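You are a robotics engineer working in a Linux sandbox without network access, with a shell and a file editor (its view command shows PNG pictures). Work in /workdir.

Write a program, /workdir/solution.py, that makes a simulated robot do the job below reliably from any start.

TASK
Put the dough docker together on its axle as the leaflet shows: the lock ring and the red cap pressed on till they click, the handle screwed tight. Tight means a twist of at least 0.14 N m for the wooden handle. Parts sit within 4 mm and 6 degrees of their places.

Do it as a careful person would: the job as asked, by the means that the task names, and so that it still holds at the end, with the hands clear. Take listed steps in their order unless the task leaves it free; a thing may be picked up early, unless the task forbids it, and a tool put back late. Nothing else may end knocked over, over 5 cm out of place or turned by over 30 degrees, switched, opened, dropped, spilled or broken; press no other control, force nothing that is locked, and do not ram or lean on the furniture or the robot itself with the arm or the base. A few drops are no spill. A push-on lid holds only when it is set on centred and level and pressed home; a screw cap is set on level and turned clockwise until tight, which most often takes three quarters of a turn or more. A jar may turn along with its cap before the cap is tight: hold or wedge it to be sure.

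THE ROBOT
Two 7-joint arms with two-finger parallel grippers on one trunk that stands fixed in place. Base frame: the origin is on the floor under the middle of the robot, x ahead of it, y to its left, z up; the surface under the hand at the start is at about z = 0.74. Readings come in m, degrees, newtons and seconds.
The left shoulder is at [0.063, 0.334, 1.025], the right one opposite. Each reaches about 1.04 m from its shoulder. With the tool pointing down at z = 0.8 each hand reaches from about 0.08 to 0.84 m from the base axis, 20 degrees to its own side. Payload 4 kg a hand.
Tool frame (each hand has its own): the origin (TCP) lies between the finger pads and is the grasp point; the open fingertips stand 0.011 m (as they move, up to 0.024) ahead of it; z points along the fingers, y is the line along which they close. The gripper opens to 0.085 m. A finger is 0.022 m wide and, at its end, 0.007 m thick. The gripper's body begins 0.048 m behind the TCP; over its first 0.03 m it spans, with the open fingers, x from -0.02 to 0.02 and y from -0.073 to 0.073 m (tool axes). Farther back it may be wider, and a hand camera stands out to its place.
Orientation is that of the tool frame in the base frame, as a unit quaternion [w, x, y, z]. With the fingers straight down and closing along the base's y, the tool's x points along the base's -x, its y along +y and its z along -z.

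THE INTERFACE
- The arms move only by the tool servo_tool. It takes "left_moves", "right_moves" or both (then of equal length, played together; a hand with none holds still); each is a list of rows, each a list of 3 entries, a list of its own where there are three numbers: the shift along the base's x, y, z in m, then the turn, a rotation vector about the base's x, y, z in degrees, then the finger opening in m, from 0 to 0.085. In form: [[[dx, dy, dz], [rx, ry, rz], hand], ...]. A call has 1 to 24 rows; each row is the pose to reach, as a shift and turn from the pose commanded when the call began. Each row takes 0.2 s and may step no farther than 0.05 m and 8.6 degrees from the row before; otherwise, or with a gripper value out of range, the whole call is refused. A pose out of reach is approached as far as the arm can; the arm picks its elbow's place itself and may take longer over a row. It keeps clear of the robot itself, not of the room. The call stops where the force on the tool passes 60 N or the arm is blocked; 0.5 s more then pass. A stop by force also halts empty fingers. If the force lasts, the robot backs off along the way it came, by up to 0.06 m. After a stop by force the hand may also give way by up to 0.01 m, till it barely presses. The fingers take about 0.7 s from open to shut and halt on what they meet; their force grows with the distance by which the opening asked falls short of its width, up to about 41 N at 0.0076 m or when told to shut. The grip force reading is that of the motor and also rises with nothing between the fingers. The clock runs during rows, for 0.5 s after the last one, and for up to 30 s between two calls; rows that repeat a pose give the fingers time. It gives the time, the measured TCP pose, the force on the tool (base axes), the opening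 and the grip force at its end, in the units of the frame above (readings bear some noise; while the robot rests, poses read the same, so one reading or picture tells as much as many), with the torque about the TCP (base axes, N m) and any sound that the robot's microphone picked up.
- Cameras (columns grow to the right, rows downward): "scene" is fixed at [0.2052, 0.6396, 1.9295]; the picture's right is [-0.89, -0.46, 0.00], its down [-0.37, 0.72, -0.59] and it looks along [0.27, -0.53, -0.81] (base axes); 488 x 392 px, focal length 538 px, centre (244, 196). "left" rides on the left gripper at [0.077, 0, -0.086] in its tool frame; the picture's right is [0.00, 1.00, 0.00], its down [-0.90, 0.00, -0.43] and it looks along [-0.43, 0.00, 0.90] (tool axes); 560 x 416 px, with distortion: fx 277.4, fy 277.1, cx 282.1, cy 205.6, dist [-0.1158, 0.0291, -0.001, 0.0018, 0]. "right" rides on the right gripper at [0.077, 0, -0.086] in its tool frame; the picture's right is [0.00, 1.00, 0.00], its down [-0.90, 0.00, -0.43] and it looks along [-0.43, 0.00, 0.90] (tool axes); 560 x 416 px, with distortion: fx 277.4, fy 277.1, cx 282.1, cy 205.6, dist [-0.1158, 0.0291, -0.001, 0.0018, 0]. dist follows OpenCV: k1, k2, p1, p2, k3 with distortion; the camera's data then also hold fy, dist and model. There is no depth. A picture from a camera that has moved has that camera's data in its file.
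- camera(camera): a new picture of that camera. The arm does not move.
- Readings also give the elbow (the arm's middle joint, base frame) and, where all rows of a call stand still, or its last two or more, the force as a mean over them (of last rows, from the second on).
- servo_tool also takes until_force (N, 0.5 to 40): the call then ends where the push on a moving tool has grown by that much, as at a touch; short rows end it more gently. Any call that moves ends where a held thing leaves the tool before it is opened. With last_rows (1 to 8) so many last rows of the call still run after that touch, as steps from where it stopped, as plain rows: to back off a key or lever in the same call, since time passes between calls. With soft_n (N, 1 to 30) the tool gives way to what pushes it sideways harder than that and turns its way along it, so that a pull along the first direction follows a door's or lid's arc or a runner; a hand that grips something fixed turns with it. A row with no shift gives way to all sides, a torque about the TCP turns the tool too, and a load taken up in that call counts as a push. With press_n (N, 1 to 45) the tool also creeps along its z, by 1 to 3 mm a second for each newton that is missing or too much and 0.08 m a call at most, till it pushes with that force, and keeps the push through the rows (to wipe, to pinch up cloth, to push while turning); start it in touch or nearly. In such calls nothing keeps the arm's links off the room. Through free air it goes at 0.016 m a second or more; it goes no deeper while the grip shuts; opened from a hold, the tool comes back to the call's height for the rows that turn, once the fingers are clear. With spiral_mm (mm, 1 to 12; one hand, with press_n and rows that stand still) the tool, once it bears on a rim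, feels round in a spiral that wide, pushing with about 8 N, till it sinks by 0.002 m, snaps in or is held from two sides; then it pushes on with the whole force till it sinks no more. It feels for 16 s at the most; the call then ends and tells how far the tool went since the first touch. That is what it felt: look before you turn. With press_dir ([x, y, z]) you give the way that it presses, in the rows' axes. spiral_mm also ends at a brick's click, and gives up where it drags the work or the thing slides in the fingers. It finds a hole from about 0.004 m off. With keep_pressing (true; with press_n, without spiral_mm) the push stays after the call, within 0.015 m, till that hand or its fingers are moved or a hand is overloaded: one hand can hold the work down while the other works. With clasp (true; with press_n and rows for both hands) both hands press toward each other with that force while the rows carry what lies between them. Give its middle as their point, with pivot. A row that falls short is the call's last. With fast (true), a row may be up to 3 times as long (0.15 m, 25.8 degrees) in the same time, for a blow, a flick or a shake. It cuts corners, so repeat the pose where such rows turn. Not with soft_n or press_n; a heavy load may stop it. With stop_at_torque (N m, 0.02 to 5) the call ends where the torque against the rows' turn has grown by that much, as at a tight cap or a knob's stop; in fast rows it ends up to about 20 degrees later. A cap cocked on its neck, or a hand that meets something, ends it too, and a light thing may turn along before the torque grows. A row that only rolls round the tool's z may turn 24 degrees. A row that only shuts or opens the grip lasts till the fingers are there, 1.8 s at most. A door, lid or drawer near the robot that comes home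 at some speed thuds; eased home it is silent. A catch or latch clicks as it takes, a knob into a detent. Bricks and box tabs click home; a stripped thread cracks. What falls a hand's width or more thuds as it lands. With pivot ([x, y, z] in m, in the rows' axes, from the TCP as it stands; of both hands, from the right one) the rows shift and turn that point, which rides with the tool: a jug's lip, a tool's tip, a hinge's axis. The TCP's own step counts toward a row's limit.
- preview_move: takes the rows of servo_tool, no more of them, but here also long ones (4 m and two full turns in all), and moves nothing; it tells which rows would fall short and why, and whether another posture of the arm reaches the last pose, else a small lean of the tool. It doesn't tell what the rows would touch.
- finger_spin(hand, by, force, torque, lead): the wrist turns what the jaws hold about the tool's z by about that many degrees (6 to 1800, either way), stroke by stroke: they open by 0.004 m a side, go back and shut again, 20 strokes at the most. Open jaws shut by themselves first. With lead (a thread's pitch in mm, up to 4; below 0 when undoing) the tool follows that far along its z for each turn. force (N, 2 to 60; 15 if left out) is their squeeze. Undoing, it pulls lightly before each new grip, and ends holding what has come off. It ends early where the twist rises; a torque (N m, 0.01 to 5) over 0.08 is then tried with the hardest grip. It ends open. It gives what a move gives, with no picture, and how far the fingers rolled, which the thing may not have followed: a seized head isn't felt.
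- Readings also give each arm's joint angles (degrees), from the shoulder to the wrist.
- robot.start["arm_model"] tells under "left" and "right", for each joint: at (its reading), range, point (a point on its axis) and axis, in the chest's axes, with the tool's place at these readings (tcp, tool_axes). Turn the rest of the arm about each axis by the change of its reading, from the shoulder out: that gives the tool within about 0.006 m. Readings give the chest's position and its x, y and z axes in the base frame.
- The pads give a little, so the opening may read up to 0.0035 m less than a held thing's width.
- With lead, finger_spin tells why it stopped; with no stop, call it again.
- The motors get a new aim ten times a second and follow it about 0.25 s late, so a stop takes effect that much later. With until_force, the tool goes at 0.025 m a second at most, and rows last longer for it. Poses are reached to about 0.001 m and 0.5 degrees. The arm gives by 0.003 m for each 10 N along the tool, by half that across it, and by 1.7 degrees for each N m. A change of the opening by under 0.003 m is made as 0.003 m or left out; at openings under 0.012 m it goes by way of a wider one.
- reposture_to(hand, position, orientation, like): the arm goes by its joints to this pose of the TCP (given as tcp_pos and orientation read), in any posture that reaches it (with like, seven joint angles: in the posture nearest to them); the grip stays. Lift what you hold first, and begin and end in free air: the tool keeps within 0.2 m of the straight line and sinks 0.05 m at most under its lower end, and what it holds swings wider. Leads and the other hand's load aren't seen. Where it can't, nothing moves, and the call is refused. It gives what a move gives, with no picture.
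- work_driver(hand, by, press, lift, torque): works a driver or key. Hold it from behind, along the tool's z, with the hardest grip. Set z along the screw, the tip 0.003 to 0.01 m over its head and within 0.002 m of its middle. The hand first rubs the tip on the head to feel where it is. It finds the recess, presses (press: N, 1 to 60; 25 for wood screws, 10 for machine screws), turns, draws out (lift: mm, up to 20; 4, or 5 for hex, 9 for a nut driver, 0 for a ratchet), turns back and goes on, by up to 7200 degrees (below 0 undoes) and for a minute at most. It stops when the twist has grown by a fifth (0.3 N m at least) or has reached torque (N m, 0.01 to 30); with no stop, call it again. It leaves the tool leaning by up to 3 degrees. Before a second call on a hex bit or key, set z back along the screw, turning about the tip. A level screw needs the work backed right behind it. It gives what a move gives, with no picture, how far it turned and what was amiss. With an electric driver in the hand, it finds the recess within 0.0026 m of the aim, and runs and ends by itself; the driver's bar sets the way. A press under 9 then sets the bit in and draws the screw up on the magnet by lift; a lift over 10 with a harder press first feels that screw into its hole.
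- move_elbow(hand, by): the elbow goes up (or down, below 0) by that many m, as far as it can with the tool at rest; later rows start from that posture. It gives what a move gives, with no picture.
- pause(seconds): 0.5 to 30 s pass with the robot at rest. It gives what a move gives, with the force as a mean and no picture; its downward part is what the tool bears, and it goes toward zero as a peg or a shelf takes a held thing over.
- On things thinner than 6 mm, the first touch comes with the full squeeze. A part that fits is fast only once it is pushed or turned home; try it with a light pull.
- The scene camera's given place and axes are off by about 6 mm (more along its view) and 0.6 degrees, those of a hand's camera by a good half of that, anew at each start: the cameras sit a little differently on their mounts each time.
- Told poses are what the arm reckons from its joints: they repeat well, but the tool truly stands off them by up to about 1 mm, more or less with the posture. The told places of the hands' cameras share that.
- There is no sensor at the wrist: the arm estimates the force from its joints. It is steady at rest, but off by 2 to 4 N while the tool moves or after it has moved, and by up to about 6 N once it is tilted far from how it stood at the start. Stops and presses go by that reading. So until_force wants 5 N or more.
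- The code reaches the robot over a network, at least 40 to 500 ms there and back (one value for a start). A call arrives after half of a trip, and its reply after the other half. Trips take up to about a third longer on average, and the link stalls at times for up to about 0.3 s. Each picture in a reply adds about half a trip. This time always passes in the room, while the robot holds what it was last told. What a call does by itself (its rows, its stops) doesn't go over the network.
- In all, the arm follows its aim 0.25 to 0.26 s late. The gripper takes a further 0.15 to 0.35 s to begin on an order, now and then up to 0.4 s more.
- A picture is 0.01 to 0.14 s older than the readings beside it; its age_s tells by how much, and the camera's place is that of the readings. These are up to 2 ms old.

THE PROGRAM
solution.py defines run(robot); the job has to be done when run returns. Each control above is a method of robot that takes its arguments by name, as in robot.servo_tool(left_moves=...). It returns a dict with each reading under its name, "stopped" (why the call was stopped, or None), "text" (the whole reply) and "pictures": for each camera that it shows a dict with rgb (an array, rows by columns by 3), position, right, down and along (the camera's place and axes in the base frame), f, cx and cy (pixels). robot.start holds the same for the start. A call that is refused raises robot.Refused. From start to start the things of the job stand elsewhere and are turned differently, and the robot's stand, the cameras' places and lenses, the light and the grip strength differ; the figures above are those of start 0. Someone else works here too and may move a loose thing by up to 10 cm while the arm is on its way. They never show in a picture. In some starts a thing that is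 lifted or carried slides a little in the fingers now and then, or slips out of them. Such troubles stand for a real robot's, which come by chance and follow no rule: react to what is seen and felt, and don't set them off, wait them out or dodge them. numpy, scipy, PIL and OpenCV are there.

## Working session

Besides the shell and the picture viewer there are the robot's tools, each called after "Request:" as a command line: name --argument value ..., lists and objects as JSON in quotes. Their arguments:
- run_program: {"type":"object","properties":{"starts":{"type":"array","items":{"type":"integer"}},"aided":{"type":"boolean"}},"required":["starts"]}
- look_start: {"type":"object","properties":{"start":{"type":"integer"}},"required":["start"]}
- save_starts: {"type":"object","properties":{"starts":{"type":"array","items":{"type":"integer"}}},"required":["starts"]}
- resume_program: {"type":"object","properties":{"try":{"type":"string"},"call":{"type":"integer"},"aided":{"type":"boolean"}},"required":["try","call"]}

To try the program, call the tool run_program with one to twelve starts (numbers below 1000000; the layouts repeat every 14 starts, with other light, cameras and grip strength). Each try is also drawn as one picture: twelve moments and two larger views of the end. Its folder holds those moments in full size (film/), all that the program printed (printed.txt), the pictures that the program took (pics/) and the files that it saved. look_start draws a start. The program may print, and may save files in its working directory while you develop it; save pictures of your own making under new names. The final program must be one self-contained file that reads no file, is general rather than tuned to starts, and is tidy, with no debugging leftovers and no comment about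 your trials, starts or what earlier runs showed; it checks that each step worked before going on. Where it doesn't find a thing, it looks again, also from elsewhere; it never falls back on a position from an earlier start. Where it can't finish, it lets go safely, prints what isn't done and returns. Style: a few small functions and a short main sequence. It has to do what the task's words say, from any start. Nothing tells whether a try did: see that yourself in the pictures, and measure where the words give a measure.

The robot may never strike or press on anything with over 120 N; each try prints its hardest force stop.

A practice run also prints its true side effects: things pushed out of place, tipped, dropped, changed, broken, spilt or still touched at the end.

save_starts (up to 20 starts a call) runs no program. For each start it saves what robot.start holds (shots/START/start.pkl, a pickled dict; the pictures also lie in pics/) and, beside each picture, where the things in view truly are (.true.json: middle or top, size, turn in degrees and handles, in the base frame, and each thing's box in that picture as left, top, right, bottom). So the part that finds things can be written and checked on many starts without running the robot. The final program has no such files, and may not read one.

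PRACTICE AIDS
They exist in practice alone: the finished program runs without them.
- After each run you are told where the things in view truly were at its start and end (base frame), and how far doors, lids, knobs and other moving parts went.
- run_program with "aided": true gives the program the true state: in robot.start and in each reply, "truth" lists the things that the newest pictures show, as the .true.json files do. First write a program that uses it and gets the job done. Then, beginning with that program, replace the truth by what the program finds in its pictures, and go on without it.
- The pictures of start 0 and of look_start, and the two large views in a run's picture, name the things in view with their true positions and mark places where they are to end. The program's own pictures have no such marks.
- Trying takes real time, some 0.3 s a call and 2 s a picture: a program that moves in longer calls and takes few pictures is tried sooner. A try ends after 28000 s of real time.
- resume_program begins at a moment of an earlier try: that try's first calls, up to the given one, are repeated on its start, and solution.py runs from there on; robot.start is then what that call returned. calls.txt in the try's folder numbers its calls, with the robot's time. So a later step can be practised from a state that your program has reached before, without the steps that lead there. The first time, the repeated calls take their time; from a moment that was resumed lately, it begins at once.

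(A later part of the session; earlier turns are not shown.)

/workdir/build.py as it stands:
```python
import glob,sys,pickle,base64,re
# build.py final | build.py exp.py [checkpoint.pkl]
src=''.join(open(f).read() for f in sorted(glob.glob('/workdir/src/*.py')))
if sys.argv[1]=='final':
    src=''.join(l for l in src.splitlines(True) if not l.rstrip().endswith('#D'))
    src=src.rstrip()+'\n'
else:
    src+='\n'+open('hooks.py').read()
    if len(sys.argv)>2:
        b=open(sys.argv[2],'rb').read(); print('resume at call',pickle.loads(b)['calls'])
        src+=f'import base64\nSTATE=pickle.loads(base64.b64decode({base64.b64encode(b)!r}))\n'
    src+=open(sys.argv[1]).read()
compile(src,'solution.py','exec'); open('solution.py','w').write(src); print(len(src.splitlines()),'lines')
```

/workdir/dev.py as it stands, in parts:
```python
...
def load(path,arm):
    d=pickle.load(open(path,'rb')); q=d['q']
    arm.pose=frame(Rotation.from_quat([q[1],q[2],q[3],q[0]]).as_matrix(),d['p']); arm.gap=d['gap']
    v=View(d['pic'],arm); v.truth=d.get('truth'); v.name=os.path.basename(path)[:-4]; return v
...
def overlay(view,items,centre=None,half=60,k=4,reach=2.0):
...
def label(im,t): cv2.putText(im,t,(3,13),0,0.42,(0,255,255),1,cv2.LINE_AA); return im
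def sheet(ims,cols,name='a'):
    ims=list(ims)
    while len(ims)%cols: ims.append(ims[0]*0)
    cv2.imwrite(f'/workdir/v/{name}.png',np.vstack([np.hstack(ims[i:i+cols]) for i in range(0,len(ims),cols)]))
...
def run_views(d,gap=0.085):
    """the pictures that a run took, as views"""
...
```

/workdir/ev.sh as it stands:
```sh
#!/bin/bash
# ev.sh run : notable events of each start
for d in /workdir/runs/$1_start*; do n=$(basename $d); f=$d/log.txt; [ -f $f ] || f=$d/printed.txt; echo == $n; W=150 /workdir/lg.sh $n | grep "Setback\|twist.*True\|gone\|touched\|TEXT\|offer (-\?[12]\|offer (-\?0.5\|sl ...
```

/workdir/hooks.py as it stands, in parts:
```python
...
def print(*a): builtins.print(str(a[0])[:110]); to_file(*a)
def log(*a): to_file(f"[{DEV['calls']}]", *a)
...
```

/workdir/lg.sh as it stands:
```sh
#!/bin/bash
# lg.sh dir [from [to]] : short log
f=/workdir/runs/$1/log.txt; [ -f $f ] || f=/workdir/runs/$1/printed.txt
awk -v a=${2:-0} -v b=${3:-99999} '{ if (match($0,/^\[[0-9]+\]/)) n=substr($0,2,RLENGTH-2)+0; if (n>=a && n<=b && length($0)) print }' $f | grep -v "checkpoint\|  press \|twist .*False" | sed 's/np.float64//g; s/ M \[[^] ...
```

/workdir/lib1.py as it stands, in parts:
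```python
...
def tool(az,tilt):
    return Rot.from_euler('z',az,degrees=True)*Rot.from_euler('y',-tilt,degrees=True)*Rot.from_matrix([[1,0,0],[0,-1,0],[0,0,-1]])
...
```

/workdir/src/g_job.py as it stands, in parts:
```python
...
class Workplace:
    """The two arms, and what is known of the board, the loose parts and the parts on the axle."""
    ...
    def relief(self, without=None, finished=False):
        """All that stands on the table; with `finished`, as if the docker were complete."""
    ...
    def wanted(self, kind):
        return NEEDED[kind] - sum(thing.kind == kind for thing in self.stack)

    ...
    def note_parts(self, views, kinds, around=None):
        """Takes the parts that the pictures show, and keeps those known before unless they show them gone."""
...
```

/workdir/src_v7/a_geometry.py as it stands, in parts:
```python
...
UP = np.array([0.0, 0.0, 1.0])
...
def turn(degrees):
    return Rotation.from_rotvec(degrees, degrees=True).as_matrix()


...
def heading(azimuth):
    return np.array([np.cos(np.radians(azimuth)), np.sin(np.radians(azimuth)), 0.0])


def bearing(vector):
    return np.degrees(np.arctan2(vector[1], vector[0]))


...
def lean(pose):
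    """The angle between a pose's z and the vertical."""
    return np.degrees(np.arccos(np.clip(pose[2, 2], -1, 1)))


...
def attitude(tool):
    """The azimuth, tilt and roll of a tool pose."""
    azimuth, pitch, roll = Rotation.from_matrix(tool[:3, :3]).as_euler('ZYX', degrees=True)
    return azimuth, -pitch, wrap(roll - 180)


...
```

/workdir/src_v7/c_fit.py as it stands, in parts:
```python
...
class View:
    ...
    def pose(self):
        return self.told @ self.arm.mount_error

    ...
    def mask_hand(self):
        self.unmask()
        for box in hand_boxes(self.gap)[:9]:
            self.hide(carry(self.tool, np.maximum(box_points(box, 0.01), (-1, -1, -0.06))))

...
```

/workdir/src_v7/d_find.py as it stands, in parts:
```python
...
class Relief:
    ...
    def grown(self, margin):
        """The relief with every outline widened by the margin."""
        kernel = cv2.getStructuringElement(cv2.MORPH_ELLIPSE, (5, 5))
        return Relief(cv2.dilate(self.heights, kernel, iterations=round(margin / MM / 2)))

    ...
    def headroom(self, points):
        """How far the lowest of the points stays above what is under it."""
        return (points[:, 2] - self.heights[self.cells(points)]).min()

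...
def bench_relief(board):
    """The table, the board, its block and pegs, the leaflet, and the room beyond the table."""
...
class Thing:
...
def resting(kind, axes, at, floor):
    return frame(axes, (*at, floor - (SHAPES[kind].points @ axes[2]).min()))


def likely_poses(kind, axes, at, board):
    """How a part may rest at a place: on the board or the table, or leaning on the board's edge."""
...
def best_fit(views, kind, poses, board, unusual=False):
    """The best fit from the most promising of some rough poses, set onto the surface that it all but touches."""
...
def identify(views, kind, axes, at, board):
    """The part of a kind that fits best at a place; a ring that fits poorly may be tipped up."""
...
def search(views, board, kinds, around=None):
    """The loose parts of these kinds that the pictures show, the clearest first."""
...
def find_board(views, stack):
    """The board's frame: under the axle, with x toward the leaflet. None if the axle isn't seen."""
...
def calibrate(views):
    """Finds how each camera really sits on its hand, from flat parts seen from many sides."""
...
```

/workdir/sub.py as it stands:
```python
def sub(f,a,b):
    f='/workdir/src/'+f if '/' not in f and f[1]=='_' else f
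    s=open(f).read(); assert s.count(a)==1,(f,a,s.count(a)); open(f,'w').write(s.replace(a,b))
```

Request:
run_program --starts '[78,79,83]'

```text
start 78: the program ran to its end; ended at 1068 s after 559 calls; force stops 0; side effects: none; picture: runs/039_start78/film.png
truly, at the start (base frame, m): brass collar middle [0.448, 0.068, 0.75], turned 75.0 degrees; brass collar middle [0.533, -0.234, 0.756], turned 91.0 degrees; square core middle [0.574, 0.14, 0.805], turned 107.0 degrees; spiked wheel middle [0.661, -0.065, 0.757], turned -62.0 degrees; spacer ring middle [0.594, -0.093, 0.757], turned -179.0 degrees; spiked wheel middle [0.661, 0.446, 0.753], turned 148.0 degrees; spacer ring middle [0.765, -0.295, 0.757], turned -119.0 degrees; spiked wheel middle [0.785, 0.343, 0.754], turned 109.0 degrees; spacer ring middle [0.71, -0.142, 0.757], turned 3.0 degrees; spiked wheel middle [0.711, 0.065, 0.757], turned 125.0 degrees; spacer ring middle [0.78, -0.231, 0.755], turned -101.0 degrees; spiked wheel middle [0.605, 0.291, 0.757], turned -99.0 degrees; lock ring middle [0.732, 0.257, 0.756], turned -58.0 degrees; wooden handle middle [0.642, 0.189, 0.764], turned 171.0 degrees; handle cap middle [0.49, -0.082, 0.76], turned -169.0 degrees; docker axle middle [0.636, 0.035, 0.856], turned -90.0 degrees
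truly, at the end (base frame, m): brass collar middle [0.636, 0.035, 0.944], turned 41.0 degrees; spiked wheel middle [0.636, 0.035, 0.845], turned -92.0 degrees; spacer ring middle [0.636, 0.035, 0.855], turned 179.0 degrees; spiked wheel middle [0.636, 0.035, 0.924], turned -1.0 degrees; spacer ring middle [0.636, 0.035, 0.894], turned -91.0 degrees; spiked wheel middle [0.636, 0.035, 0.904], turned 89.0 degrees; spacer ring middle [0.636, 0.035, 0.875], turned -91.0 degrees; spiked wheel middle [0.636, 0.035, 0.865], turned 89.0 degrees; spacer ring middle [0.636, 0.035, 0.914], turned -92.0 degrees; spiked wheel middle [0.636, 0.035, 0.884], turned -91.0 degrees; lock ring middle [0.636, 0.035, 0.936], turned -91.0 degrees; wooden handle middle [0.636, 0.035, 0.987], turned 61.0 degrees; handle cap middle [0.636, 0.035, 1.027], turned -168.0 degrees
Setback: stopped in row 17 (right hand): the held thing left the tool; the commanded pose is now the measured 
The docker is put together.
real 2863 s

start 79: the program ran to its end; ended at 1001 s after 522 calls; force stops 0; side effects: none; picture: runs/039_start79/film.png
truly, at the start (base frame, m): brass collar middle [0.508, 0.092, 0.756], turned 31.0 degrees; brass collar middle [0.475, -0.188, 0.756], turned 134.0 degrees; square core middle [0.748, -0.206, 0.805], turned -30.0 degrees; spiked wheel middle [0.755, -0.03, 0.757], turned -96.0 degrees; spacer ring middle [0.669, -0.21, 0.757], turned -102.0 degrees; spiked wheel middle [0.592, -0.058, 0.757], turned 26.0 degrees; spacer ring middle [0.742, -0.453, 0.757], turned 133.0 degrees; spiked wheel middle [0.668, 0.242, 0.757], turned -143.0 degrees; spacer ring middle [0.64, -0.266, 0.757], turned -152.0 degrees; spiked wheel middle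 [0.682, 0.048, 0.757], turned 87.0 degrees; spacer ring middle [0.621, -0.436, 0.757], turned -125.0 degrees; spiked wheel middle [0.679, 0.134, 0.757], turned 85.0 degrees; lock ring middle [0.772, 0.297, 0.755], turned 84.0 degrees; wooden handle middle [0.679, -0.15, 0.764], turned 169.0 degrees; handle cap middle [0.503, -0.253, 0.76], turned -21.0 degrees; docker axle middle [0.655, -0.1, 0.856], turned -94.0 degrees
truly, at the end (base frame, m): brass collar middle [0.655, -0.1, 0.944], turned 27.0 degrees; square core middle [0.655, -0.1, 0.888], turned -4.0 degrees; spiked wheel middle [0.656, -0.099, 0.865], turned -93.0 degrees; spiked wheel middle [0.655, -0.1, 0.845], turned -5.0 degrees; spiked wheel middle [0.656, -0.099, 0.924], turned 175.0 degrees; spiked wheel middle [0.655, -0.1, 0.884], turned 87.0 degrees; spiked wheel middle [0.656, -0.099, 0.904], turned 86.0 degrees; lock ring middle [0.655, -0.1, 0.936], turned 86.0 degrees; wooden handle middle [0.655, -0.1, 0.987], turned 109.0 degrees; handle cap middle [0.655, -0.1, 1.027], turned -12.0 degrees; wooden tray middle [0.576, 0.646, 0.755], turned -94.0 degrees
Setback: stopped in row 8 (right hand): the held thing left the tool; the commanded pose is now the measured o
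Setback: stopped in row 12 (right hand): the held thing left the tool; the commanded pose is now the measured 
Setback: the fingers missed the lock ring.
The docker is put together.
real 2795 s

start 83: the program ran to its end; ended at 994 s after 448 calls; force stops 0; side effects: none; picture: runs/039_start83/film.png
truly, at the start (base frame, m): brass collar middle [0.485, -0.109, 0.756], turned -76.0 degrees; brass collar middle [0.466, -0.047, 0.756], turned 147.0 degrees; square core middle [0.604, -0.182, 0.805], turned 106.0 degrees; spiked wheel middle [0.711, 0.075, 0.757], turned -93.0 degrees; spacer ring middle [0.711, -0.111, 0.757], turned -68.0 degrees; spiked wheel middle [0.738, 0.183, 0.757], turned 146.0 degrees; spacer ring middle [0.708, -0.33, 0.757], turned -60.0 degrees; spiked wheel middle [0.595, 0.301, 0.754], turned -133.0 degrees; spacer ring middle [0.639, -0.273, 0.757], turned 112.0 degrees; spiked wheel middle [0.624, -0.041, 0.757], turned 118.0 degrees; spacer ring middle [0.631, -0.456, 0.757], turned 137.0 degrees; spiked wheel middle [0.569, 0.093, 0.757], turned -44.0 degrees; lock ring middle [0.679, 0.289, 0.756], turned -18.0 degrees; wooden handle middle [0.729, -0.277, 0.764], turned 163.0 degrees; handle cap middle [0.553, -0.157, 0.76], turned -101.0 degrees; docker axle middle [0.638, -0.107, 0.856], turned -90.0 degrees
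truly, at the end (base frame, m): brass collar middle [0.638, -0.107, 0.944], turned 123.0 degrees; square core middle [0.638, -0.106, 0.888], turned 87.0 degrees; spiked wheel middle [0.637, -0.106, 0.865], turned -93.0 degrees; spiked wheel middle [0.637, -0.106, 0.904], turned 86.0 degrees; spiked wheel middle [0.637, -0.106, 0.924], turned 87.0 degrees; spiked wheel middle [0.637, -0.106, 0.845], turned 178.0 degrees; spiked wheel middle [0.638, -0.106, 0.884], turned -94.0 degrees; lock ring middle [0.638, -0.106, 0.936], turned -93.0 degrees; wooden handle middle [0.638, -0.107, 0.987], turned -71.0 degrees; handle cap middle [0.638, -0.107, 1.027], turned -97.0 degrees; wooden tray middle [0.51, 0.633, 0.755], turned -90.0 degrees
The docker is put together.
real 2755 s
```

```bash
cd /workdir && ./ev.sh 039; ./lg.sh 039_start78 | grep -n -i "collar\|preview" | cut -c1-200 | head -30; echo; ./lg.sh 039_start79 | grep -i "lock ring" | cut -c1-200 | head -20
```

```text
== 039_start78
[173] travel r z 1.0062 gap 0.0203 stopped in row 17 (right hand): 
Setback: stopped in row 17 (right hand): the held thing left the tool
[444] held handle ref 2.0 slid 2.4 [1. -1.2 -2.4] -0.0 0.81 
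[523] twist 0.71 0.0241 True 0.1
[543] offer (-1, 0) depth 6.9 off [-0.1 -0.5] r z 1.0486 gap 0.022
2
      1 'heard': 'thud'
== 039_start79
[177] travel r z 0.8883 gap 0.0204 stopped in row 8 (right hand): t
Setback: stopped in row 8 (right hand): the held thing left the tool
[230] travel r z 0.9428 gap 0.02 stopped in row 12 (right hand): th
Setback: stopped in row 12 (right hand): the held thing left the tool
Setback: the fingers missed the lock ring.
[493] twist 0.61 0.0241 True 0.1
2
      2 'heard': 'thud'
== 039_start83
[422] twist 0.75 0.0239 True 0.2
2
5:[26] found [('cap', [0.491, -0.082, 0.761], 0, (0.97)), ('collar', [0.533, -0.234, 0.756], 0, (0.95)), ('lock ring', [0.733, 0.256, 0.757], 0, (0.94)), ('wheel', [0.662, -0.065, 0.757], 0, (
13:[59] found [('collar', [0.449, 0.067, 0.749], 36, (0.76))]
15:[64] confirm collar [-0.5 -0.8 0. ] [0. -0. -1.] [0.93]
16:[68] picked collar r z 0.7801 err [0.2 0.4 0.2] att [11. 22. 0.] F [1.1, 0.2, 1.2] gap 0.0196 q [11, 37, 0, 122, 9, -1, -9] 
17:[70] held collar ref 0.0 slid 0.0 [-0.2 -0.6 0. ] -0.0 0.81 
21:[77] inspect collar -0.5 0.67 [-0. 0.1] others [(7, 0.57)] 
125:[378] confirm collar [0.8 1.1 0. ] [-0. -0. 1.9] [0.85]
126:[382] picked collar l z 0.7681 err [0.2 -0.4 0.2] att [-5. 52. 0.] F [-3.3, 0.8, -0.3] gap 0.0196 q [39, 61, -29, 136, 125, 80, -175] 
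129:[397] found [('collar', [0.493, 0.108, 0.756], 0, (0.74))]
130:[400] confirm collar [-0.1 0.4 0. ] [-0. -0. 1.6] [0.96]
131:[404] picked collar l z 0.7809 err [0.2 0.4 1. ] att [-27. 22. 0.] F [-0.9, 1.1, 0.8] gap 0.0192 q [27, 37, 0, 122, 10, -1, -10] 
132:[406] held collar ref 0.0 slid 0.0 [0.3 -1.7 -0. ] 0.0 0.68 
136:[413] inspect collar 1.5 0.8 [0.1 0.2] others [(10, 0.36)] 

[280] found [('lock ring', [0.771, 0.296, 0.755], 36, (0.79))]
[284] confirm lock ring [-0.8 0.7 0. ] [0. -0. 0.6] [0.74]
[288] picked lock ring l z 0.7746 err [-0.6 0.3 0.5] att [-94. 22. 0.] F [0.3, 0.0, 1.6] gap 0.0387 q [-12, 80, -30, 20, 8, 84, 98] 
[301] found [('lock ring', [0.678, 0.249, 0.761], 15, (0.76))]
[304] confirm lock ring [0.9 -0. 0. ] [-0. 0. 3.5] [0.87]
[308] picked lock ring l z 0.7794 err [-0.6 -0. 0.3] att [30. 22. 0.] F [-1.5, 1.0, 2.8] gap 0.0387 q [30, 52, 26, 88, -9, 28, -39] 
[320] found [('lock ring', [0.681, 0.248, 0.757], 0, (0.73))]
[323] confirm lock ring [-0.8 -0.4 0. ] [0. -0. 3.2] [0.68]
[327] picked lock ring l z 0.7785 err [-0.6 0.8 0.2] att [-12. 22. -0.] F [-1.0, 1.1, 1.7] gap 0.0268 q [7, 47, 1, 94, -12, 17, 16] 
Setback: the fingers missed the lock ring.
[338] found [('lock ring', [0.692, 0.167, 0.757], 0, (0.75))]
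[341] confirm lock ring [-1.3 0.3 0. ] [0. 0. 2.4] [0.68]
[345] picked lock ring l z 0.7779 err [-0.2 0.2 -0.4] att [-12. 22. 0.] F [-1.1, 0.9, 2.3] gap 0.0384 q [19, 50, 7, 88, -13, 21, 8] 
[348] held lock ring ref -3.4 slid 1.4 [1.4 -1.8 0. ] 25.1 0.73 
[355] inspect lock ring 2.7 0.66 [-0.3 0.1] others [] 
```

```bash
cd /workdir && cat ov.py | head -40; ls runs/039_start79/*.pkl | sed 's/.*\///' | awk -F_ '$1>=290 && $1<=342' | tr '\n' ' '; grep -n "keep(" src/*.py
```

```text
# ov.py dir out cols half k names... : overlays of kept views
from dev import *
def kept(path):
    d=pickle.load(open(path,'rb')); a=FakeArm(d['hand']); a.pose,a.gap,a.mount_error=d['tool'],d['gap'],d['err']
    v=View(d['pic'],a); v.items=d['items']; v.name=os.path.basename(path)[:-4]; return v
if __name__=='__main__':
    dr,out,cols,half,k=sys.argv[1:6]; ims=[]
    for pat in sys.argv[6:]:
        for f in sorted(glob.glob(f'{dr}/*{pat}*.pkl')):
            v=kept(f); items=[(SHAPES[k_],p) for k_,p in v.items]
            c=np.mean([p[:3,3] for _,p in items],0) if items else v.pose[:3,3]+0.1*v.pose[:3,2]
            ims.append(label(overlay(v,items,c,int(half),int(k)),v.name+' '+' '.join('%.2f'%support([v],s,p) for s,p in items)))
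    sheet(ims,int(cols),out)
0304_hover.pkl 0323_hover.pkl 0341_hover.pkl src/g_job.py:220:    keep(view, 'hover', [(thing.kind, pose)])  #D
src/h_mount.py:70:    keep(view, 'sight', [(grasp.kind, held)], axle=place.axle, board=place.board)  #D
src/h_mount.py:79:        keep(View(DEV['last']['pictures'][arm.name], arm), 'grip', [(grasp.kind, grasp.pose)])  #D
src/h_mount.py:128:        keep(views[-1], 'after', [(kind, thing.pose)])  #D
```

```bash
cd /workdir && cat dev.py | head -60; awk '$1>=288 && $1<=324 && /camera/' runs/039_start79/calls.txt; grep -c camera runs/039_start79/calls.txt; ls runs/039_start79/pics/*.png | wc -l;  ls runs/039_start79/pics | grep png | tr '\n' ' ' | cut -c1-1500
```

```text
import glob,pickle,json,os,sys,time
import numpy as np
SRC=''.join(open(f).read() for f in sorted(glob.glob('/workdir/src/*.py')))
exec(compile(SRC,'SRC','exec'))
np.set_printoptions(precision=4,suppress=True,linewidth=200)
class FakeArm:
    def __init__(s,name): s.name=name; s.mount_error=np.eye(4)
def load(path,arm):
    d=pickle.load(open(path,'rb')); q=d['q']
    arm.pose=frame(Rotation.from_quat([q[1],q[2],q[3],q[0]]).as_matrix(),d['p']); arm.gap=d['gap']
    v=View(d['pic'],arm); v.truth=d.get('truth'); v.name=os.path.basename(path)[:-4]; return v
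NAMES={'brass collar':'collar','square core':'core','spiked wheel':'wheel','spacer ring':'spacer','lock ring':'lock ring','wooden handle':'handle','handle cap':'cap','docker axle':'axle'}
def true_things(start):
    T={}
    for s in (start%14,start%14+14):
      for f in glob.glob(f'/workdir/shots/{s}/pics/*.true.json'):
        for t in json.load(open(f))['things']:
            if t['name'] in NAMES: T[(NAMES[t['name']],tuple(t['centre']))]=t
    if not any(k[0]=='axle' for k in T):
        c,y={10:([0.682,0.091,0.856],-87),12:([0.677,-0.153,0.856],-99)}[start%14]; T[('axle',tuple(c))]=dict(centre=c,yaw=y,tilt=0)
    return [(k[0],t) for k,t in T.items()]
def true_pose(kind,t):
    if kind=='handle' and t['tilt']>80: return frame(turn(t['yaw']*UP)@turn([0,90,0]),t['centre'])
    return upright(t['centre'],t['yaw'])
def overlay(view,items,centre=None,half=60,k=4,reach=2.0):
    c=view.project(items[0][1][:3,3] if centre is None else centre); o=np.rint(c-half).astype(int)
    M=np.array([[k,0,-k*o[0]],[0,k,-k*o[1]]],float)
    im=cv2.warpAffine(view.lens['rgb'][...,::-1].copy(),M,(2*half*k,2*half*k),flags=cv2.INTER_CUBIC)
    m=cv2.warpAffine(view.clear,M,(2*half*k,2*half*k)); cs,_=cv2.findContours(m,cv2.RETR_LIST,cv2.CHAIN_APPROX_NONE); cv2.drawContours(im,cs,-1,(255,128,0),1)
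    for shape,pose in items:
        P,cr,off,cl=match_edges(view,shape,pose,reach)
        for p,f,w in zip(view.project(P),off,cl):
            good=w*np.exp(-(f/1.3)**2)>0.4
            cv2.circle(im,tuple(np.rint((p-o)*k*4).astype(int)),4,(0,255,0) if good else (255,0,255),-1,cv2.LINE_AA,2)
    return im
def label(im,t): cv2.putText(im,t,(3,13),0,0.42,(0,255,255),1,cv2.LINE_AA); return im
def sheet(ims,cols,name='a'):
    ims=list(ims)
    while len(ims)%cols: ims.append(ims[0]*0)
    cv2.imwrite(f'/workdir/v/{name}.png',np.vstack([np.hstack(ims[i:i+cols]) for i in range(0,len(ims),cols)]))
DATA=sorted(glob.glob('/workdir/runs/00[679]_start*'),key=lambda d:int(d.split('start')[1]))
MOUNT=frame(Rotation.from_matrix(np.array([[0,1,0],[-0.9036,0,-0.4283],[-0.4283,0,0.9036]]).T).as_matrix(),(0.077,0,-0.086))
def run_views(d,gap=0.085):
    """the pictures that a run took, as views"""
    arms={n:FakeArm(n) for n in ('left','right')}; out=[]
    for f in sorted(glob.glob(d+'/pics/*.png')):
        n,hand=os.path.basename(f)[:-4].split('_')
        if hand=='scene' or int(n)==0: continue
        p=json.load(open(f[:-4]+'.json')); p['rgb']=cv2.imread(f)[...,::-1].copy(); a=arms[hand]
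        cam=frame(Rotation.from_matrix(np.transpose([p['right'],p['down'],p['along']])).as_matrix(),p['position'])
        a.pose,a.gap=cam@np.linalg.inv(MOUNT),gap
        v=View(p,a); v.name=n+hand[0]; out.append(v)
    return out
log=keep=say=off_truth=lambda *a,**k:None
297 564.6 s camera
299 567.1 s camera
301 569.4 s camera
304 573.5 s camera
316 591.7 s camera
318 594.0 s camera
320 596.3 s camera
323 600.9 s camera
90
93
000_left.png 000_right.png 000_scene.png 008_left.png 011_left.png 013_left.png 016_left.png 018_left.png 023_right.png 026_right.png 028_right.png 031_right.png 033_right.png 037_right.png 053_right.png 055_right.png 058_right.png 067_right.png 075_right.png 083_right.png 086_right.png 095_right.png 104_right.png 108_right.png 114_right.png 123_right.png 126_right.png 133_right.png 140_right.png 145_left.png 152_left.png 159_left.png 164_right.png 170_right.png 178_right.png 184_left.png 190_left.png 198_left.png 202_right.png 214_right.png 216_right.png 219_right.png 222_right.png 228_right.png 236_right.png 240_left.png 248_left.png 255_left.png 260_right.png 271_right.png 274_right.png 276_right.png 279_right.png 285_right.png 293_right.png 298_left.png 304_left.png 312_left.png 314_left.png 316_left.png 318_left.png 322_left.png 336_left.png 338_left.png 340_left.png 343_left.png 356_left.png 358_left.png 360_left.png 363_left.png 375_left.png 377_left.png 379_left.png 382_left.png 387_left.png 390_left.png 397_left.png 411_left.png 417_left.png 424_left.png 428_right.png 444_right.png 446_right.png 448_right.png 453_right.png 459_right.png 461_right.png 469_right.png 471_right.png 546_right.png 551_right.png 553_right.png 561_right.png 
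```

```bash
cd /workdir && cat > t40.py <<'E'
from dev import *
d='runs/039_start79'
V={v.name:v for v in run_views(d,0.059)}
st=pickle.load(open(d+'/cp_s11.pkl','rb')); board=st['board']
V['336l'].arm.mount_error=st['arms'][0][3]
ims=[]
for names,at in ((('336l','338l','340l','343l'),(0.678,0.249)),(('356l','358l','360l','363l'),(0.681,0.248))):
    vs=[V[n] for n in names]
    for v in vs: v.mask_hand()
    th=identify(vs[:3],'lock ring',np.eye(3),np.array(at),board)
    fl=best_fit(vs[:3],'lock ring',likely_poses('lock ring',np.eye(3),np.array(at),board),board)
    print(th.pose[:3,3],lean(th.pose),th.quality,'flat',fl.pose[:3,3],fl.quality)
    ims+=[label(overlay(v,[],np.r_[at,0.757],50,3),v.name) for v in vs]
sheet(ims,4,'lr79')
E
python3 t40.py
```

```text
[0.6784 0.249  0.7613] 15.108272046126901 0.7620708444250925 flat [0.6792 0.2489 0.7565] 0.744482778724615
[0.6806 0.2484 0.7565] 5.087660010268952e-05 0.7274850187516887 flat [0.6806 0.2484 0.7565] 0.7274850187516887
```

View /workdir/v/lr79.png

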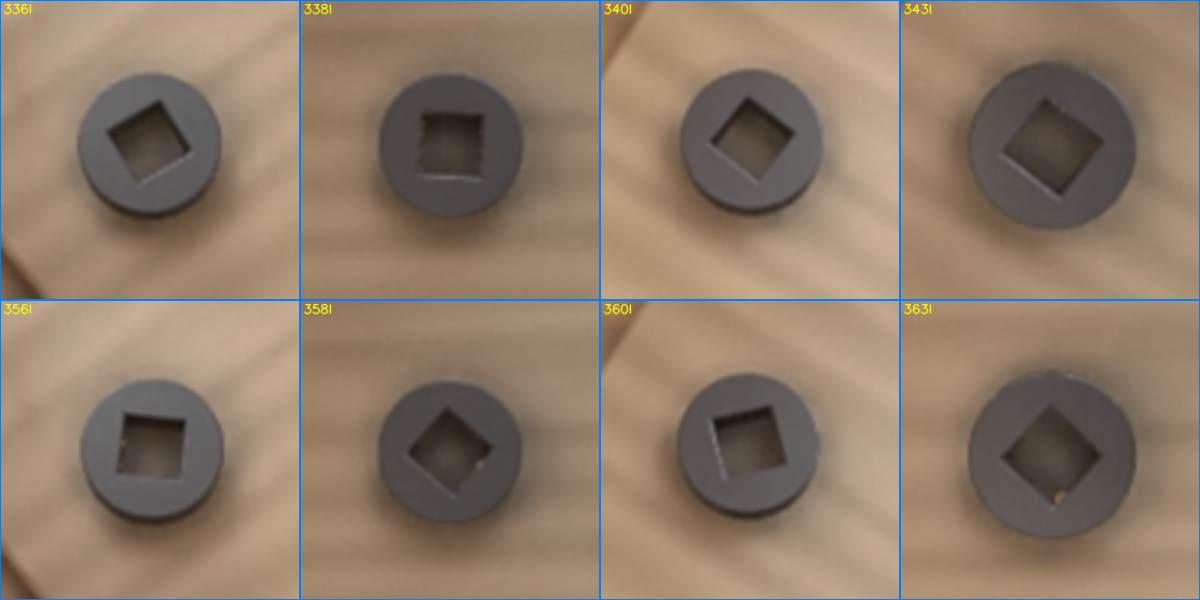

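```bash
cd /workdir && grep -n -A16 "def note_parts" src/g_job.py; python3 - <<'E'
import glob,re,pickle
import numpy as np
# slightly tipped finds in all logs
for f in sorted(glob.glob('runs/0[23]*/log.txt')):
    out=[]
    for l in open(f):
        if ' found [' in l:
            for m in re.finditer(r"\('([a-z ]+)', \[([^\]]*)\], (\d+), np.float64\(([\d.]+)\)",l):
                if 2<=int(m.group(3))<=25: out.append((l.split()[0],m.group(1),m.group(2),m.group(3),m.group(4)))
    o=[x for x in out if float(x[2].split(',')[2])>0.7575 or int(x[3])<10]
    if o: print(f[5:16],len(out),o[:4])
E
```

```text
105:    def note_parts(self, views, kinds, around=None):
106-        """Takes the parts that the pictures show, and keeps those known before unless they show them gone."""
107-        views = [self.masked(view) for view in views]
108-        things = search(views, self.board, [kind for kind in kinds if self.wanted(kind)], around)
109-        log('found', [(t.kind, t.pose[:3, 3].round(3).tolist(), round(lean(t.pose)), round(t.quality, 2)) for t in things])  #D
110-        for old in self.loose:
111-            near = views_of(views, old.pose[:3, 3])
112-            if len(near) < 2 or max(support([view], old.shape, old.pose, 0.003) for view in near) > 0.35:
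113-                things.append(old)
114-            else: log('gone', old.kind, old.pose[:3, 3].round(3), [round(support([view], old.shape, old.pose, 0.003), 2) for view in near])  #D
115-        things = clearest(things)
116-        self.loose = [thing for kind in NEEDED for thing in [t for t in things if t.kind == kind][:self.wanted(kind)]]
117-
118-    def known(self, kind):
119-        """The loose parts of a kind, the nearest to the axle first."""
120-        return sorted((thing for thing in self.loose if thing.kind == kind), key=lambda t: apart(t.pose, self.board))
121-
026_start44 10 [('[335]', 'spacer', '0.861, -0.156, 0.745', '2', '0.84'), ('[371]', 'spacer', '0.86, -0.156, 0.746', '2', '0.86'), ('[416]', 'spacer', '0.86, -0.156, 0.745', '2', '0.86'), ('[426]', 'spacer', '0.86, -0.156, 0.745', '2', '0.86')]
039_start79 1 [('[301]', 'lock ring', '0.678, 0.249, 0.761', '15', '0.76')]
```

```bash
cd /workdir && python3 - <<'E'
from sub import sub
sub('g_job.py',"""[:self.wanted(kind)]]

""","""[:self.wanted(kind)]]
        self.loose = [self.at_rest(thing) for thing in self.loose]

    def at_rest(self, thing):
        \"\"\"A shadow can make a part seem slightly tipped; with nothing to lean on, it lies flat.\"\"\"
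        if thing.level or lean(thing.pose) > 25:
            return thing
        pose = resting(thing.kind, turn(bearing(thing.pose[:, 0]) * UP), thing.pose[:2, 3], thing.bottom)
        flat = Thing(thing.kind, pose, thing.quality)
        log('at rest', thing.kind, round(lean(thing.pose)), self.relief(thing).grown(0.004).headroom(flat.points))  #D
        return flat if self.relief(thing).grown(0.004).headroom(flat.points) > -0.003 else thing

""")
E
cat > t41.py <<'E'
from dev import *
d=sys.argv[1]; kind=sys.argv[2]
V=run_views(d,0.06); calibrate(V[:10]); board=find_board(V[:10],[])
print(board[:3,3],bearing(board[:,0]))
place=Workplace.__new__(Workplace); place.board,place.bench,place.stack,place.loose=board,bench_relief(board),[],[]
i=10
while i<len(V)-2:
    if all(abs(v.tool[2,3]-0.88)<0.004 for v in V[i:i+3]):
        vs=V[i:i+3]; at=vs[1].tool[:3,3]+0.04*heading(attitude(vs[1].tool)[0])
        raw=search(vs,board,[kind],at); place.loose=[]; place.note_parts(vs,[kind],at)
        if raw: print(vs[0].name,[(t.pose[:3,3].round(3),round(lean(t.pose)),round(t.quality,2)) for t in raw],'->',[(t.pose[:3,3].round(3),round(lean(t.pose))) for t in place.loose])
        i+=3
    else: i+=1
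E
python3 t41.py runs/033_start79 'lock ring'; python3 t41.py runs/033_start78 collar; python3 t41.py runs/033_start78 wheel
```

```text
[ 0.6555 -0.0996  0.752 ] -3.5
315l [(array([0.771, 0.296, 0.755]), 37, np.float64(0.83))] -> [(array([0.771, 0.296, 0.755]), 37)]
337l [(array([0.679, 0.248, 0.762]), 17, np.float64(0.77))] -> [(array([0.679, 0.248, 0.756]), 0)]
357l [(array([0.679, 0.248, 0.761]), 14, np.float64(0.76))] -> [(array([0.679, 0.248, 0.756]), 0)]
377l [(array([0.68 , 0.249, 0.762]), 17, np.float64(0.77))] -> [(array([0.68 , 0.249, 0.756]), 0)]
397l [(array([0.681, 0.249, 0.759]), 7, np.float64(0.71))] -> [(array([0.681, 0.249, 0.756]), 0)]
416l [(array([0.681, 0.249, 0.757]), 0, np.float64(0.68))] -> [(array([0.681, 0.249, 0.757]), 0)]
[0.6369 0.0341 0.752 ] -0.25
060l [(array([0.449, 0.066, 0.75 ]), 49, np.float64(0.78))] -> [(array([0.449, 0.066, 0.75 ]), 49)]
072l [(array([0.449, 0.067, 0.749]), 38, np.float64(0.77))] -> [(array([0.449, 0.067, 0.749]), 38)]
092l [(array([0.449, 0.067, 0.749]), 37, np.float64(0.77))] -> [(array([0.449, 0.067, 0.749]), 37)]
113l [(array([0.449, 0.066, 0.749]), 39, np.float64(0.79))] -> [(array([0.449, 0.066, 0.749]), 39)]
131l [(array([0.443, 0.057, 0.75 ]), 84, np.float64(0.73))] -> [(array([0.443, 0.057, 0.75 ]), 84)]
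516l [(array([0.493, 0.108, 0.756]), 0, np.float64(0.79))] -> [(array([0.493, 0.108, 0.756]), 0)]
537l [(array([0.472, 0.094, 0.756]), 0, np.float64(0.81))] -> [(array([0.472, 0.094, 0.756]), 0)]
[0.6369 0.0341 0.752 ] -0.25
060l [(array([0.493, 0.159, 0.757]), 0, np.float64(0.73))] -> [(array([0.493, 0.159, 0.757]), 0)]
072l [(array([0.493, 0.158, 0.757]), 0, np.float64(0.76))] -> [(array([0.493, 0.158, 0.757]), 0)]
092l [(array([0.493, 0.158, 0.757]), 0, np.float64(0.78))] -> [(array([0.493, 0.158, 0.757]), 0)]
113l [(array([0.493, 0.158, 0.757]), 0, np.float64(0.81))] -> [(array([0.493, 0.158, 0.757]), 0)]
131l [(array([0.493, 0.159, 0.757]), 0, np.float64(0.76))] -> [(array([0.493, 0.159, 0.757]), 0)]
201l [(array([0.786, 0.342, 0.754]), 20, np.float64(0.76))] -> [(array([0.786, 0.342, 0.754]), 20)]
208l [(array([0.662, 0.446, 0.753]), 17, np.float64(0.75))] -> [(array([0.662, 0.446, 0.753]), 17)]
345l [(array([0.635, 0.335, 0.757]), 0, np.float64(0.79)), (array([0.663, 0.446, 0.753]), 17, np.float64(0.74))] -> [(array([0.635, 0.335, 0.757]), 0), (array([0.663, 0.446, 0.753]), 17)]
424l [(array([0.643, 0.383, 0.757]), 0, np.float64(0.78))] -> [(array([0.643, 0.383, 0.757]), 0)]
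444l [(array([0.636, 0.31 , 0.757]), 0, np.float64(0.75))] -> [(array([0.636, 0.31 , 0.757]), 0)]
```

```bash
cd /workdir && python3 build.py final && cp solution.py final_v8.py && cp -r src src_v8 && diff final_v7.py final_v8.py
```

```text
1598 lines
1053c1053,1054
<             arm.unfold()
---
>             with contextlib.suppress(self.robot.Refused):
>                 arm.unfold()
1062a1064,1065
>             if arm.held and arm.twist > 1:  # only an empty hand is sure to be turned back
>                 raise Setback('the wrist has flipped')
1106a1110,1118
>         self.loose = [self.at_rest(thing) for thing in self.loose]
> 
>     def at_rest(self, thing):
>         """A shadow can make a part seem slightly tipped; with nothing to lean on, it lies flat."""
>         if thing.level or lean(thing.pose) > 25:
>             return thing
>         pose = resting(thing.kind, turn(bearing(thing.pose[:, 0]) * UP), thing.pose[:2, 3], thing.bottom)
>         flat = Thing(thing.kind, pose, thing.quality)
>         return flat if self.relief(thing).grown(0.004).headroom(flat.points) > -0.003 else thing
1245c1257,1258
<     place.go(arm, nudged(tool, 0.018 * UP))
---
>     place.make_way(arm)
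>     place.travel(arm, nudged(tool, 0.018 * UP))
1563c1576,1577
<     for _ in range(3):
---
>     """Leaves the hands empty and clear; a part that can't be brought to a free place is set down where it is."""
>     for attempt in range(4):
1564a1579,1581
>             for arm in place.arms:
>                 if arm.held and attempt > 1 and not arm.lower(arm.aim[2, 3] - TABLE_Z) and arm.reply['stopped']:
>                     arm.held = None
```

Request:
run_program --starts '[84,85,86,87,88,89,90]'

```text
start 84: the program ran to its end; ended at 1400 s after 694 calls; force stops 0; side effects: none; picture: runs/040_start84/film.png
truly, at the start (base frame, m): brass collar middle [0.439, -0.289, 0.744], turned -52.0 degrees; brass collar middle [0.551, -0.163, 0.756], turned -151.0 degrees; square core middle [0.72, -0.228, 0.805], turned -93.0 degrees; spiked wheel middle [0.723, -0.143, 0.757], turned -23.0 degrees; spacer ring middle [0.715, -0.308, 0.757], turned -93.0 degrees; spiked wheel middle [0.816, 0.231, 0.756], turned 10.0 degrees; spacer ring middle [0.581, -0.436, 0.757], turned 67.0 degrees; spiked wheel middle [0.729, 0.253, 0.757], turned 114.0 degrees; spacer ring middle [0.646, -0.157, 0.757], turned 39.0 degrees; spiked wheel middle [0.596, -0.004, 0.757], turned 21.0 degrees; spacer ring middle [0.669, -0.44, 0.757], turned -146.0 degrees; spiked wheel middle [0.608, 0.13, 0.757], turned -134.0 degrees; lock ring middle [0.739, 0.124, 0.756], turned 21.0 degrees; wooden handle middle [0.61, -0.278, 0.764], turned -111.0 degrees; handle cap middle [0.499, -0.182, 0.76], turned -86.0 degrees; docker axle middle [0.656, -0.104, 0.856], turned -93.0 degrees
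truly, at the end (base frame, m): brass collar middle [0.655, -0.104, 0.944], turned -24.0 degrees; square core middle [0.655, -0.105, 0.888], turned -96.0 degrees; spiked wheel middle [0.655, -0.105, 0.865], turned 84.0 degrees; spacer ring middle [0.655, -0.104, 0.855], turned -96.0 degrees; spiked wheel middle [0.655, -0.104, 0.924], turned -6.0 degrees; spacer ring middle [0.655, -0.105, 0.914], turned 84.0 degrees; spiked wheel middle [0.655, -0.105, 0.904], turned 84.0 degrees; spacer ring middle [0.655, -0.105, 0.875], turned 174.0 degrees; spiked wheel middle [0.655, -0.105, 0.845], turned -6.0 degrees; spacer ring middle [0.655, -0.105, 0.894], turned -96.0 degrees; spiked wheel middle [0.655, -0.105, 0.884], turned 175.0 degrees; lock ring middle [0.655, -0.105, 0.936], turned -6.0 degrees; wooden handle middle [0.656, -0.104, 0.987], turned -161.0 degrees; handle cap middle [0.656, -0.104, 1.027], turned -80.0 degrees; wooden tray middle [0.569, 0.641, 0.755], turned -93.0 degrees
Setback: no clear way for the hand.
Setback: no clear way for the hand.
Setback: no clear way for the hand.
Setback: no clear way for the hand.
Setback: no clear way for the hand.
The docker is put together.

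start 85: the program ran to its end; ended at 1042 s after 494 calls; force stops 0; side effects: none; picture: runs/040_start85/film.png
truly, at the start (base frame, m): brass collar middle [0.502, -0.376, 0.756], turned -139.0 degrees; brass collar middle [0.503, -0.208, 0.756], turned -109.0 degrees; square core middle [0.723, -0.221, 0.805], turned -137.0 degrees; spiked wheel middle [0.727, -0.004, 0.757], turned -57.0 degrees; spacer ring middle [0.587, -0.08, 0.757], turned -10.0 degrees; spiked wheel middle [0.713, 0.157, 0.757], turned -92.0 degrees; spacer ring middle [0.565, -0.415, 0.757], turned -142.0 degrees; spiked wheel middle [0.76, 0.264, 0.757], turned 127.0 degrees; spacer ring middle [0.661, -0.23, 0.757], turned -109.0 degrees; spiked wheel middle [0.614, 0.089, 0.757], turned 125.0 degrees; spacer ring middle [0.694, -0.339, 0.757], turned -51.0 degrees; spiked wheel middle [0.617, 0.2, 0.757], turned -93.0 degrees; lock ring middle [0.604, 0.304, 0.756], turned 74.0 degrees; wooden handle middle [0.572, -0.232, 0.764], turned 34.0 degrees; handle cap middle [0.516, -0.102, 0.76], turned -161.0 degrees; docker axle middle [0.639, -0.065, 0.856], turned -92.0 degrees
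truly, at the end (base frame, m): brass collar middle [0.638, -0.065, 0.944], turned -111.0 degrees; square core middle [0.638, -0.065, 0.888], turned 177.0 degrees; spiked wheel middle [0.638, -0.066, 0.845], turned -93.0 degrees; spiked wheel middle [0.638, -0.066, 0.884], turned -93.0 degrees; spiked wheel middle [0.638, -0.065, 0.924], turned 87.0 degrees; spiked wheel middle [0.638, -0.065, 0.865], turned 87.0 degrees; spiked wheel middle [0.638, -0.065, 0.904], turned -93.0 degrees; lock ring middle [0.638, -0.065, 0.936], turned 87.0 degrees; wooden handle middle [0.638, -0.065, 0.987], turned -67.0 degrees; handle cap middle [0.638, -0.065, 1.027], turned -167.0 degrees
Setback: the fingers missed the wheel.
Setback: stopped in row 11 (left hand): the held thing left the tool; the commanded pose is now the measured one.
The docker is put together.

start 86: the program ran to its end; ended at 1116 s after 577 calls; force stops 0; side effects: none; picture: runs/040_start86/film.png
truly, at the start (base frame, m): brass collar middle [0.505, 0.119, 0.756], turned 134.0 degrees; brass collar middle [0.558, 0.09, 0.756], turned -39.0 degrees; square core middle [0.754, 0.062, 0.805], turned 98.0 degrees; spiked wheel middle [0.759, 0.156, 0.757], turned -115.0 degrees; spacer ring middle [0.652, -0.134, 0.757], turned -161.0 degrees; spiked wheel middle [0.652, 0.394, 0.757], turned -157.0 degrees; spacer ring middle [0.848, -0.157, 0.754], turned -57.0 degrees; spiked wheel middle [0.733, 0.402, 0.757], turned -86.0 degrees; spacer ring middle [0.691, 0.139, 0.757], turned 103.0 degrees; spiked wheel middle [0.639, 0.275, 0.757], turned -50.0 degrees; spacer ring middle [0.725, -0.174, 0.757], turned 174.0 degrees; spiked wheel middle [0.643, 0.483, 0.755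], turned 128.0 degrees; lock ring middle [0.731, 0.472, 0.756], turned -153.0 degrees; wooden handle middle [0.707, -0.015, 0.764], turned -56.0 degrees; handle cap middle [0.614, 0.063, 0.76], turned 18.0 degrees; docker axle middle [0.688, 0.079, 0.856], turned -86.0 degrees
truly, at the end (base frame, m): spiked wheel middle [0.687, 0.079, 0.845], turned -178.0 degrees; spiked wheel middle [0.688, 0.079, 0.884], turned -177.0 degrees; spiked wheel middle [0.687, 0.079, 0.904], turned 93.0 degrees; spiked wheel middle [0.687, 0.079, 0.865], turned -87.0 degrees; spiked wheel middle [0.687, 0.08, 0.924], turned -178.0 degrees; lock ring middle [0.687, 0.079, 0.936], turned -178.0 degrees; wooden handle middle [0.688, 0.079, 0.987], turned 122.0 degrees; handle cap middle [0.688, 0.079, 1.027], turned 43.0 degrees
Setback: stopped in row 10 (left hand): the held thing left the tool; the commanded pose is now the measured one.
Setback: stopped in row 20 (left hand): the held thing left the tool; the commanded pose is now the measured one.
The docker is put together.

start 87: the program ran to its end; ended at 934 s after 451 calls; force stops 0; side effects: none; picture: runs/040_start87/film.png
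truly, at the start (base frame, m): brass collar middle [0.571, -0.242, 0.756], turned 88.0 degrees; brass collar middle [0.647, -0.232, 0.756], turned 30.0 degrees; square core middle [0.656, 0.005, 0.805], turned -91.0 degrees; spiked wheel middle [0.726, 0.223, 0.757], turned -80.0 degrees; spacer ring middle [0.745, -0.122, 0.757], turned -58.0 degrees; spiked wheel middle [0.587, 0.291, 0.757], turned -92.0 degrees; spacer ring middle [0.734, -0.256, 0.757], turned 175.0 degrees; spiked wheel middle [0.731, 0.338, 0.757], turned 41.0 degrees; spacer ring middle [0.762, 0.043, 0.757], turned 150.0 degrees; spiked wheel middle [0.653, 0.143, 0.757], turned 75.0 degrees; spacer ring middle [0.818, -0.219, 0.757], turned 56.0 degrees; spiked wheel middle [0.682, 0.48, 0.755], turned -90.0 degrees; lock ring middle [0.592, 0.415, 0.756], turned 79.0 degrees; wooden handle middle [0.66, -0.126, 0.764], turned -173.0 degrees; handle cap middle [0.602, 0.073, 0.76], turned 2.0 degrees; docker axle middle [0.686, 0.069, 0.856], turned -82.0 degrees
truly, at the end (base frame, m): brass collar middle [0.686, 0.069, 0.944], turned 111.0 degrees; spiked wheel middle [0.686, 0.069, 0.865], turned -86.0 degrees; spiked wheel middle [0.686, 0.069, 0.884], turned -85.0 degrees; spiked wheel middle [0.686, 0.069, 0.904], turned 5.0 degrees; spiked wheel middle [0.686, 0.069, 0.845], turned 95.0 degrees; spiked wheel middle [0.685, 0.069, 0.924], turned 5.0 degrees; lock ring middle [0.686, 0.069, 0.936], turned 5.0 degrees; wooden handle middle [0.686, 0.069, 0.987], turned -59.0 degrees; handle cap middle [0.686, 0.069, 1.027], turned -10.0 degrees
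The docker is put together.

start 88: the program ran to its end; ended at 967 s after 466 calls; force stops 0; side effects: none; picture: runs/040_start88/film.png
truly, at the start (base frame, m): brass collar middle [0.579, -0.075, 0.756], turned 108.0 degrees; brass collar middle [0.519, -0.06, 0.756], turned -102.0 degrees; square core middle [0.755, -0.003, 0.805], turned -84.0 degrees; spiked wheel middle [0.703, 0.077, 0.757], turned 93.0 degrees; spacer ring middle [0.722, -0.156, 0.757], turned 14.0 degrees; spiked wheel middle [0.625, 0.398, 0.757], turned 11.0 degrees; spacer ring middle [0.725, -0.302, 0.757], turned 21.0 degrees; spiked wheel middle [0.758, 0.41, 0.756], turned 107.0 degrees; spacer ring middle [0.639, -0.064, 0.757], turned 2.0 degrees; spiked wheel middle [0.604, 0.076, 0.757], turned -155.0 degrees; spacer ring middle [0.796, -0.242, 0.757], turned -7.0 degrees; spiked wheel middle [0.721, 0.256, 0.757], turned -42.0 degrees; lock ring middle [0.582, 0.158, 0.756], turned 58.0 degrees; wooden handle middle [0.601, -0.015, 0.764], turned 92.0 degrees; handle cap middle [0.476, -0.01, 0.76], turned 100.0 degrees; docker axle middle [0.655, 0.005, 0.856], turned -89.0 degrees
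truly, at the end (base frame, m): spiked wheel middle [0.654, 0.006, 0.865], turned 89.0 degrees; spiked wheel middle [0.654, 0.006, 0.904], turned -1.0 degrees; spiked wheel middle [0.654, 0.006, 0.924], turned 179.0 degrees; spiked wheel middle [0.654, 0.006, 0.845], turned 180.0 degrees; spiked wheel middle [0.654, 0.006, 0.884], turned -91.0 degrees; lock ring middle [0.654, 0.006, 0.936], turned 89.0 degrees; wooden handle middle [0.655, 0.005, 0.987], turned 73.0 degrees; handle cap middle [0.655, 0.005, 1.027], turned 111.0 degrees
The docker is put together.

start 89: the program ran to its end; ended at 1022 s after 487 calls; force stops 0; side effects: none; picture: runs/040_start89/film.png
truly, at the start (base frame, m): brass collar middle [0.567, -0.003, 0.756], turned -89.0 degrees; brass collar middle [0.501, -0.299, 0.756], turned -146.0 degrees; square core middle [0.682, -0.176, 0.805], turned 172.0 degrees; spiked wheel middle [0.615, -0.18, 0.757], turned -171.0 degrees; spacer ring middle [0.754, -0.085, 0.757], turned -164.0 degrees; spiked wheel middle [0.724, 0.121, 0.757], turned -89.0 degrees; spacer ring middle [0.687, -0.394, 0.757], turned 168.0 degrees; spiked wheel middle [0.728, 0.235, 0.757], turned -131.0 degrees; spacer ring middle [0.661, -0.321, 0.757], turned 167.0 degrees; spiked wheel middle [0.695, 0.007, 0.757], turned -107.0 degrees; spacer ring middle [0.605, -0.427, 0.757], turned 2.0 degrees; spiked wheel middle [0.629, 0.12, 0.757], turned -89.0 degrees; lock ring middle [0.796, 0.152, 0.756], turned -152.0 degrees; wooden handle middle [0.599, -0.102, 0.764], turned 79.0 degrees; handle cap middle [0.582, -0.356, 0.76], turned -7.0 degrees; docker axle middle [0.661, -0.105, 0.856], turned -89.0 degrees
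truly, at the end (base frame, m): brass collar middle [0.661, -0.105, 0.944], turned -127.0 degrees; square core middle [0.661, -0.105, 0.888], turned 88.0 degrees; spiked wheel middle [0.661, -0.105, 0.845], turned 178.0 degrees; spiked wheel middle [0.662, -0.105, 0.904], turned -92.0 degrees; spiked wheel middle [0.662, -0.105, 0.924], turned 179.0 degrees; spiked wheel middle [0.661, -0.105, 0.865], turned -91.0 degrees; spiked wheel middle [0.661, -0.105, 0.884], turned -91.0 degrees; lock ring middle [0.661, -0.105, 0.936], turned -92.0 degrees; wooden handle middle [0.661, -0.105, 0.987], turned 107.0 degrees; handle cap middle [0.661, -0.105, 1.027], turned 21.0 degrees; wooden tray middle [0.528, 0.634, 0.755], turned -89.0 degrees
Setback: stopped in row 16 (right hand): the held thing left the tool; the commanded pose is now the measured one.
Setback: stopped in row 13 (left hand): the held thing left the tool; the commanded pose is now the measured one.
Setback: stopped in row 6 (right hand): the held thing left the tool; the commanded pose is now the measured one.
The docker is put together.

start 90: the program ran to its end; ended at 1115 s after 566 calls; force stops 0; side effects: none; picture: runs/040_start90/film.png
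truly, at the start (base frame, m): brass collar middle [0.477, -0.243, 0.75], turned 80.0 degrees; brass collar middle [0.531, -0.258, 0.756], turned -161.0 degrees; square core middle [0.772, -0.067, 0.805], turned -177.0 degrees; spiked wheel middle [0.711, 0.056, 0.757], turned -122.0 degrees; spacer ring middle [0.617, -0.097, 0.757], turned -108.0 degrees; spiked wheel middle [0.647, 0.223, 0.757], turned -159.0 degrees; spacer ring middle [0.78, -0.364, 0.757], turned 156.0 degrees; spiked wheel middle [0.835, 0.249, 0.755], turned 63.0 degrees; spacer ring middle [0.722, -0.305, 0.757], turned 21.0 degrees; spiked wheel middle [0.617, 0.06, 0.757], turned -118.0 degrees; spacer ring middle [0.661, -0.314, 0.757], turned 172.0 degrees; spiked wheel middle [0.647, 0.329, 0.754], turned 153.0 degrees; lock ring middle [0.744, 0.303, 0.756], turned 166.0 degrees; wooden handle middle [0.691, -0.152, 0.764], turned -19.0 degrees; handle cap middle [0.591, -0.169, 0.76], turned -96.0 degrees; docker axle middle [0.673, -0.084, 0.856], turned -93.0 degrees
truly, at the end (base frame, m): brass collar middle [0.673, -0.084, 0.944], turned 50.0 degrees; brass collar middle [0.673, -0.083, 0.831], turned -169.0 degrees; square core middle [0.673, -0.084, 0.888], turned 85.0 degrees; spiked wheel middle [0.673, -0.084, 0.845], turned 175.0 degrees; spacer ring middle [0.673, -0.084, 0.855], turned -95.0 degrees; spiked wheel middle [0.673, -0.084, 0.865], turned -94.0 degrees; wooden handle middle [0.673, -0.084, 0.987], turned -70.0 degrees; handle cap middle [0.673, -0.084, 1.027], turned -93.0 degrees; wooden tray middle [0.585, 0.662, 0.755], turned -93.0 degrees
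The docker is put together.
```

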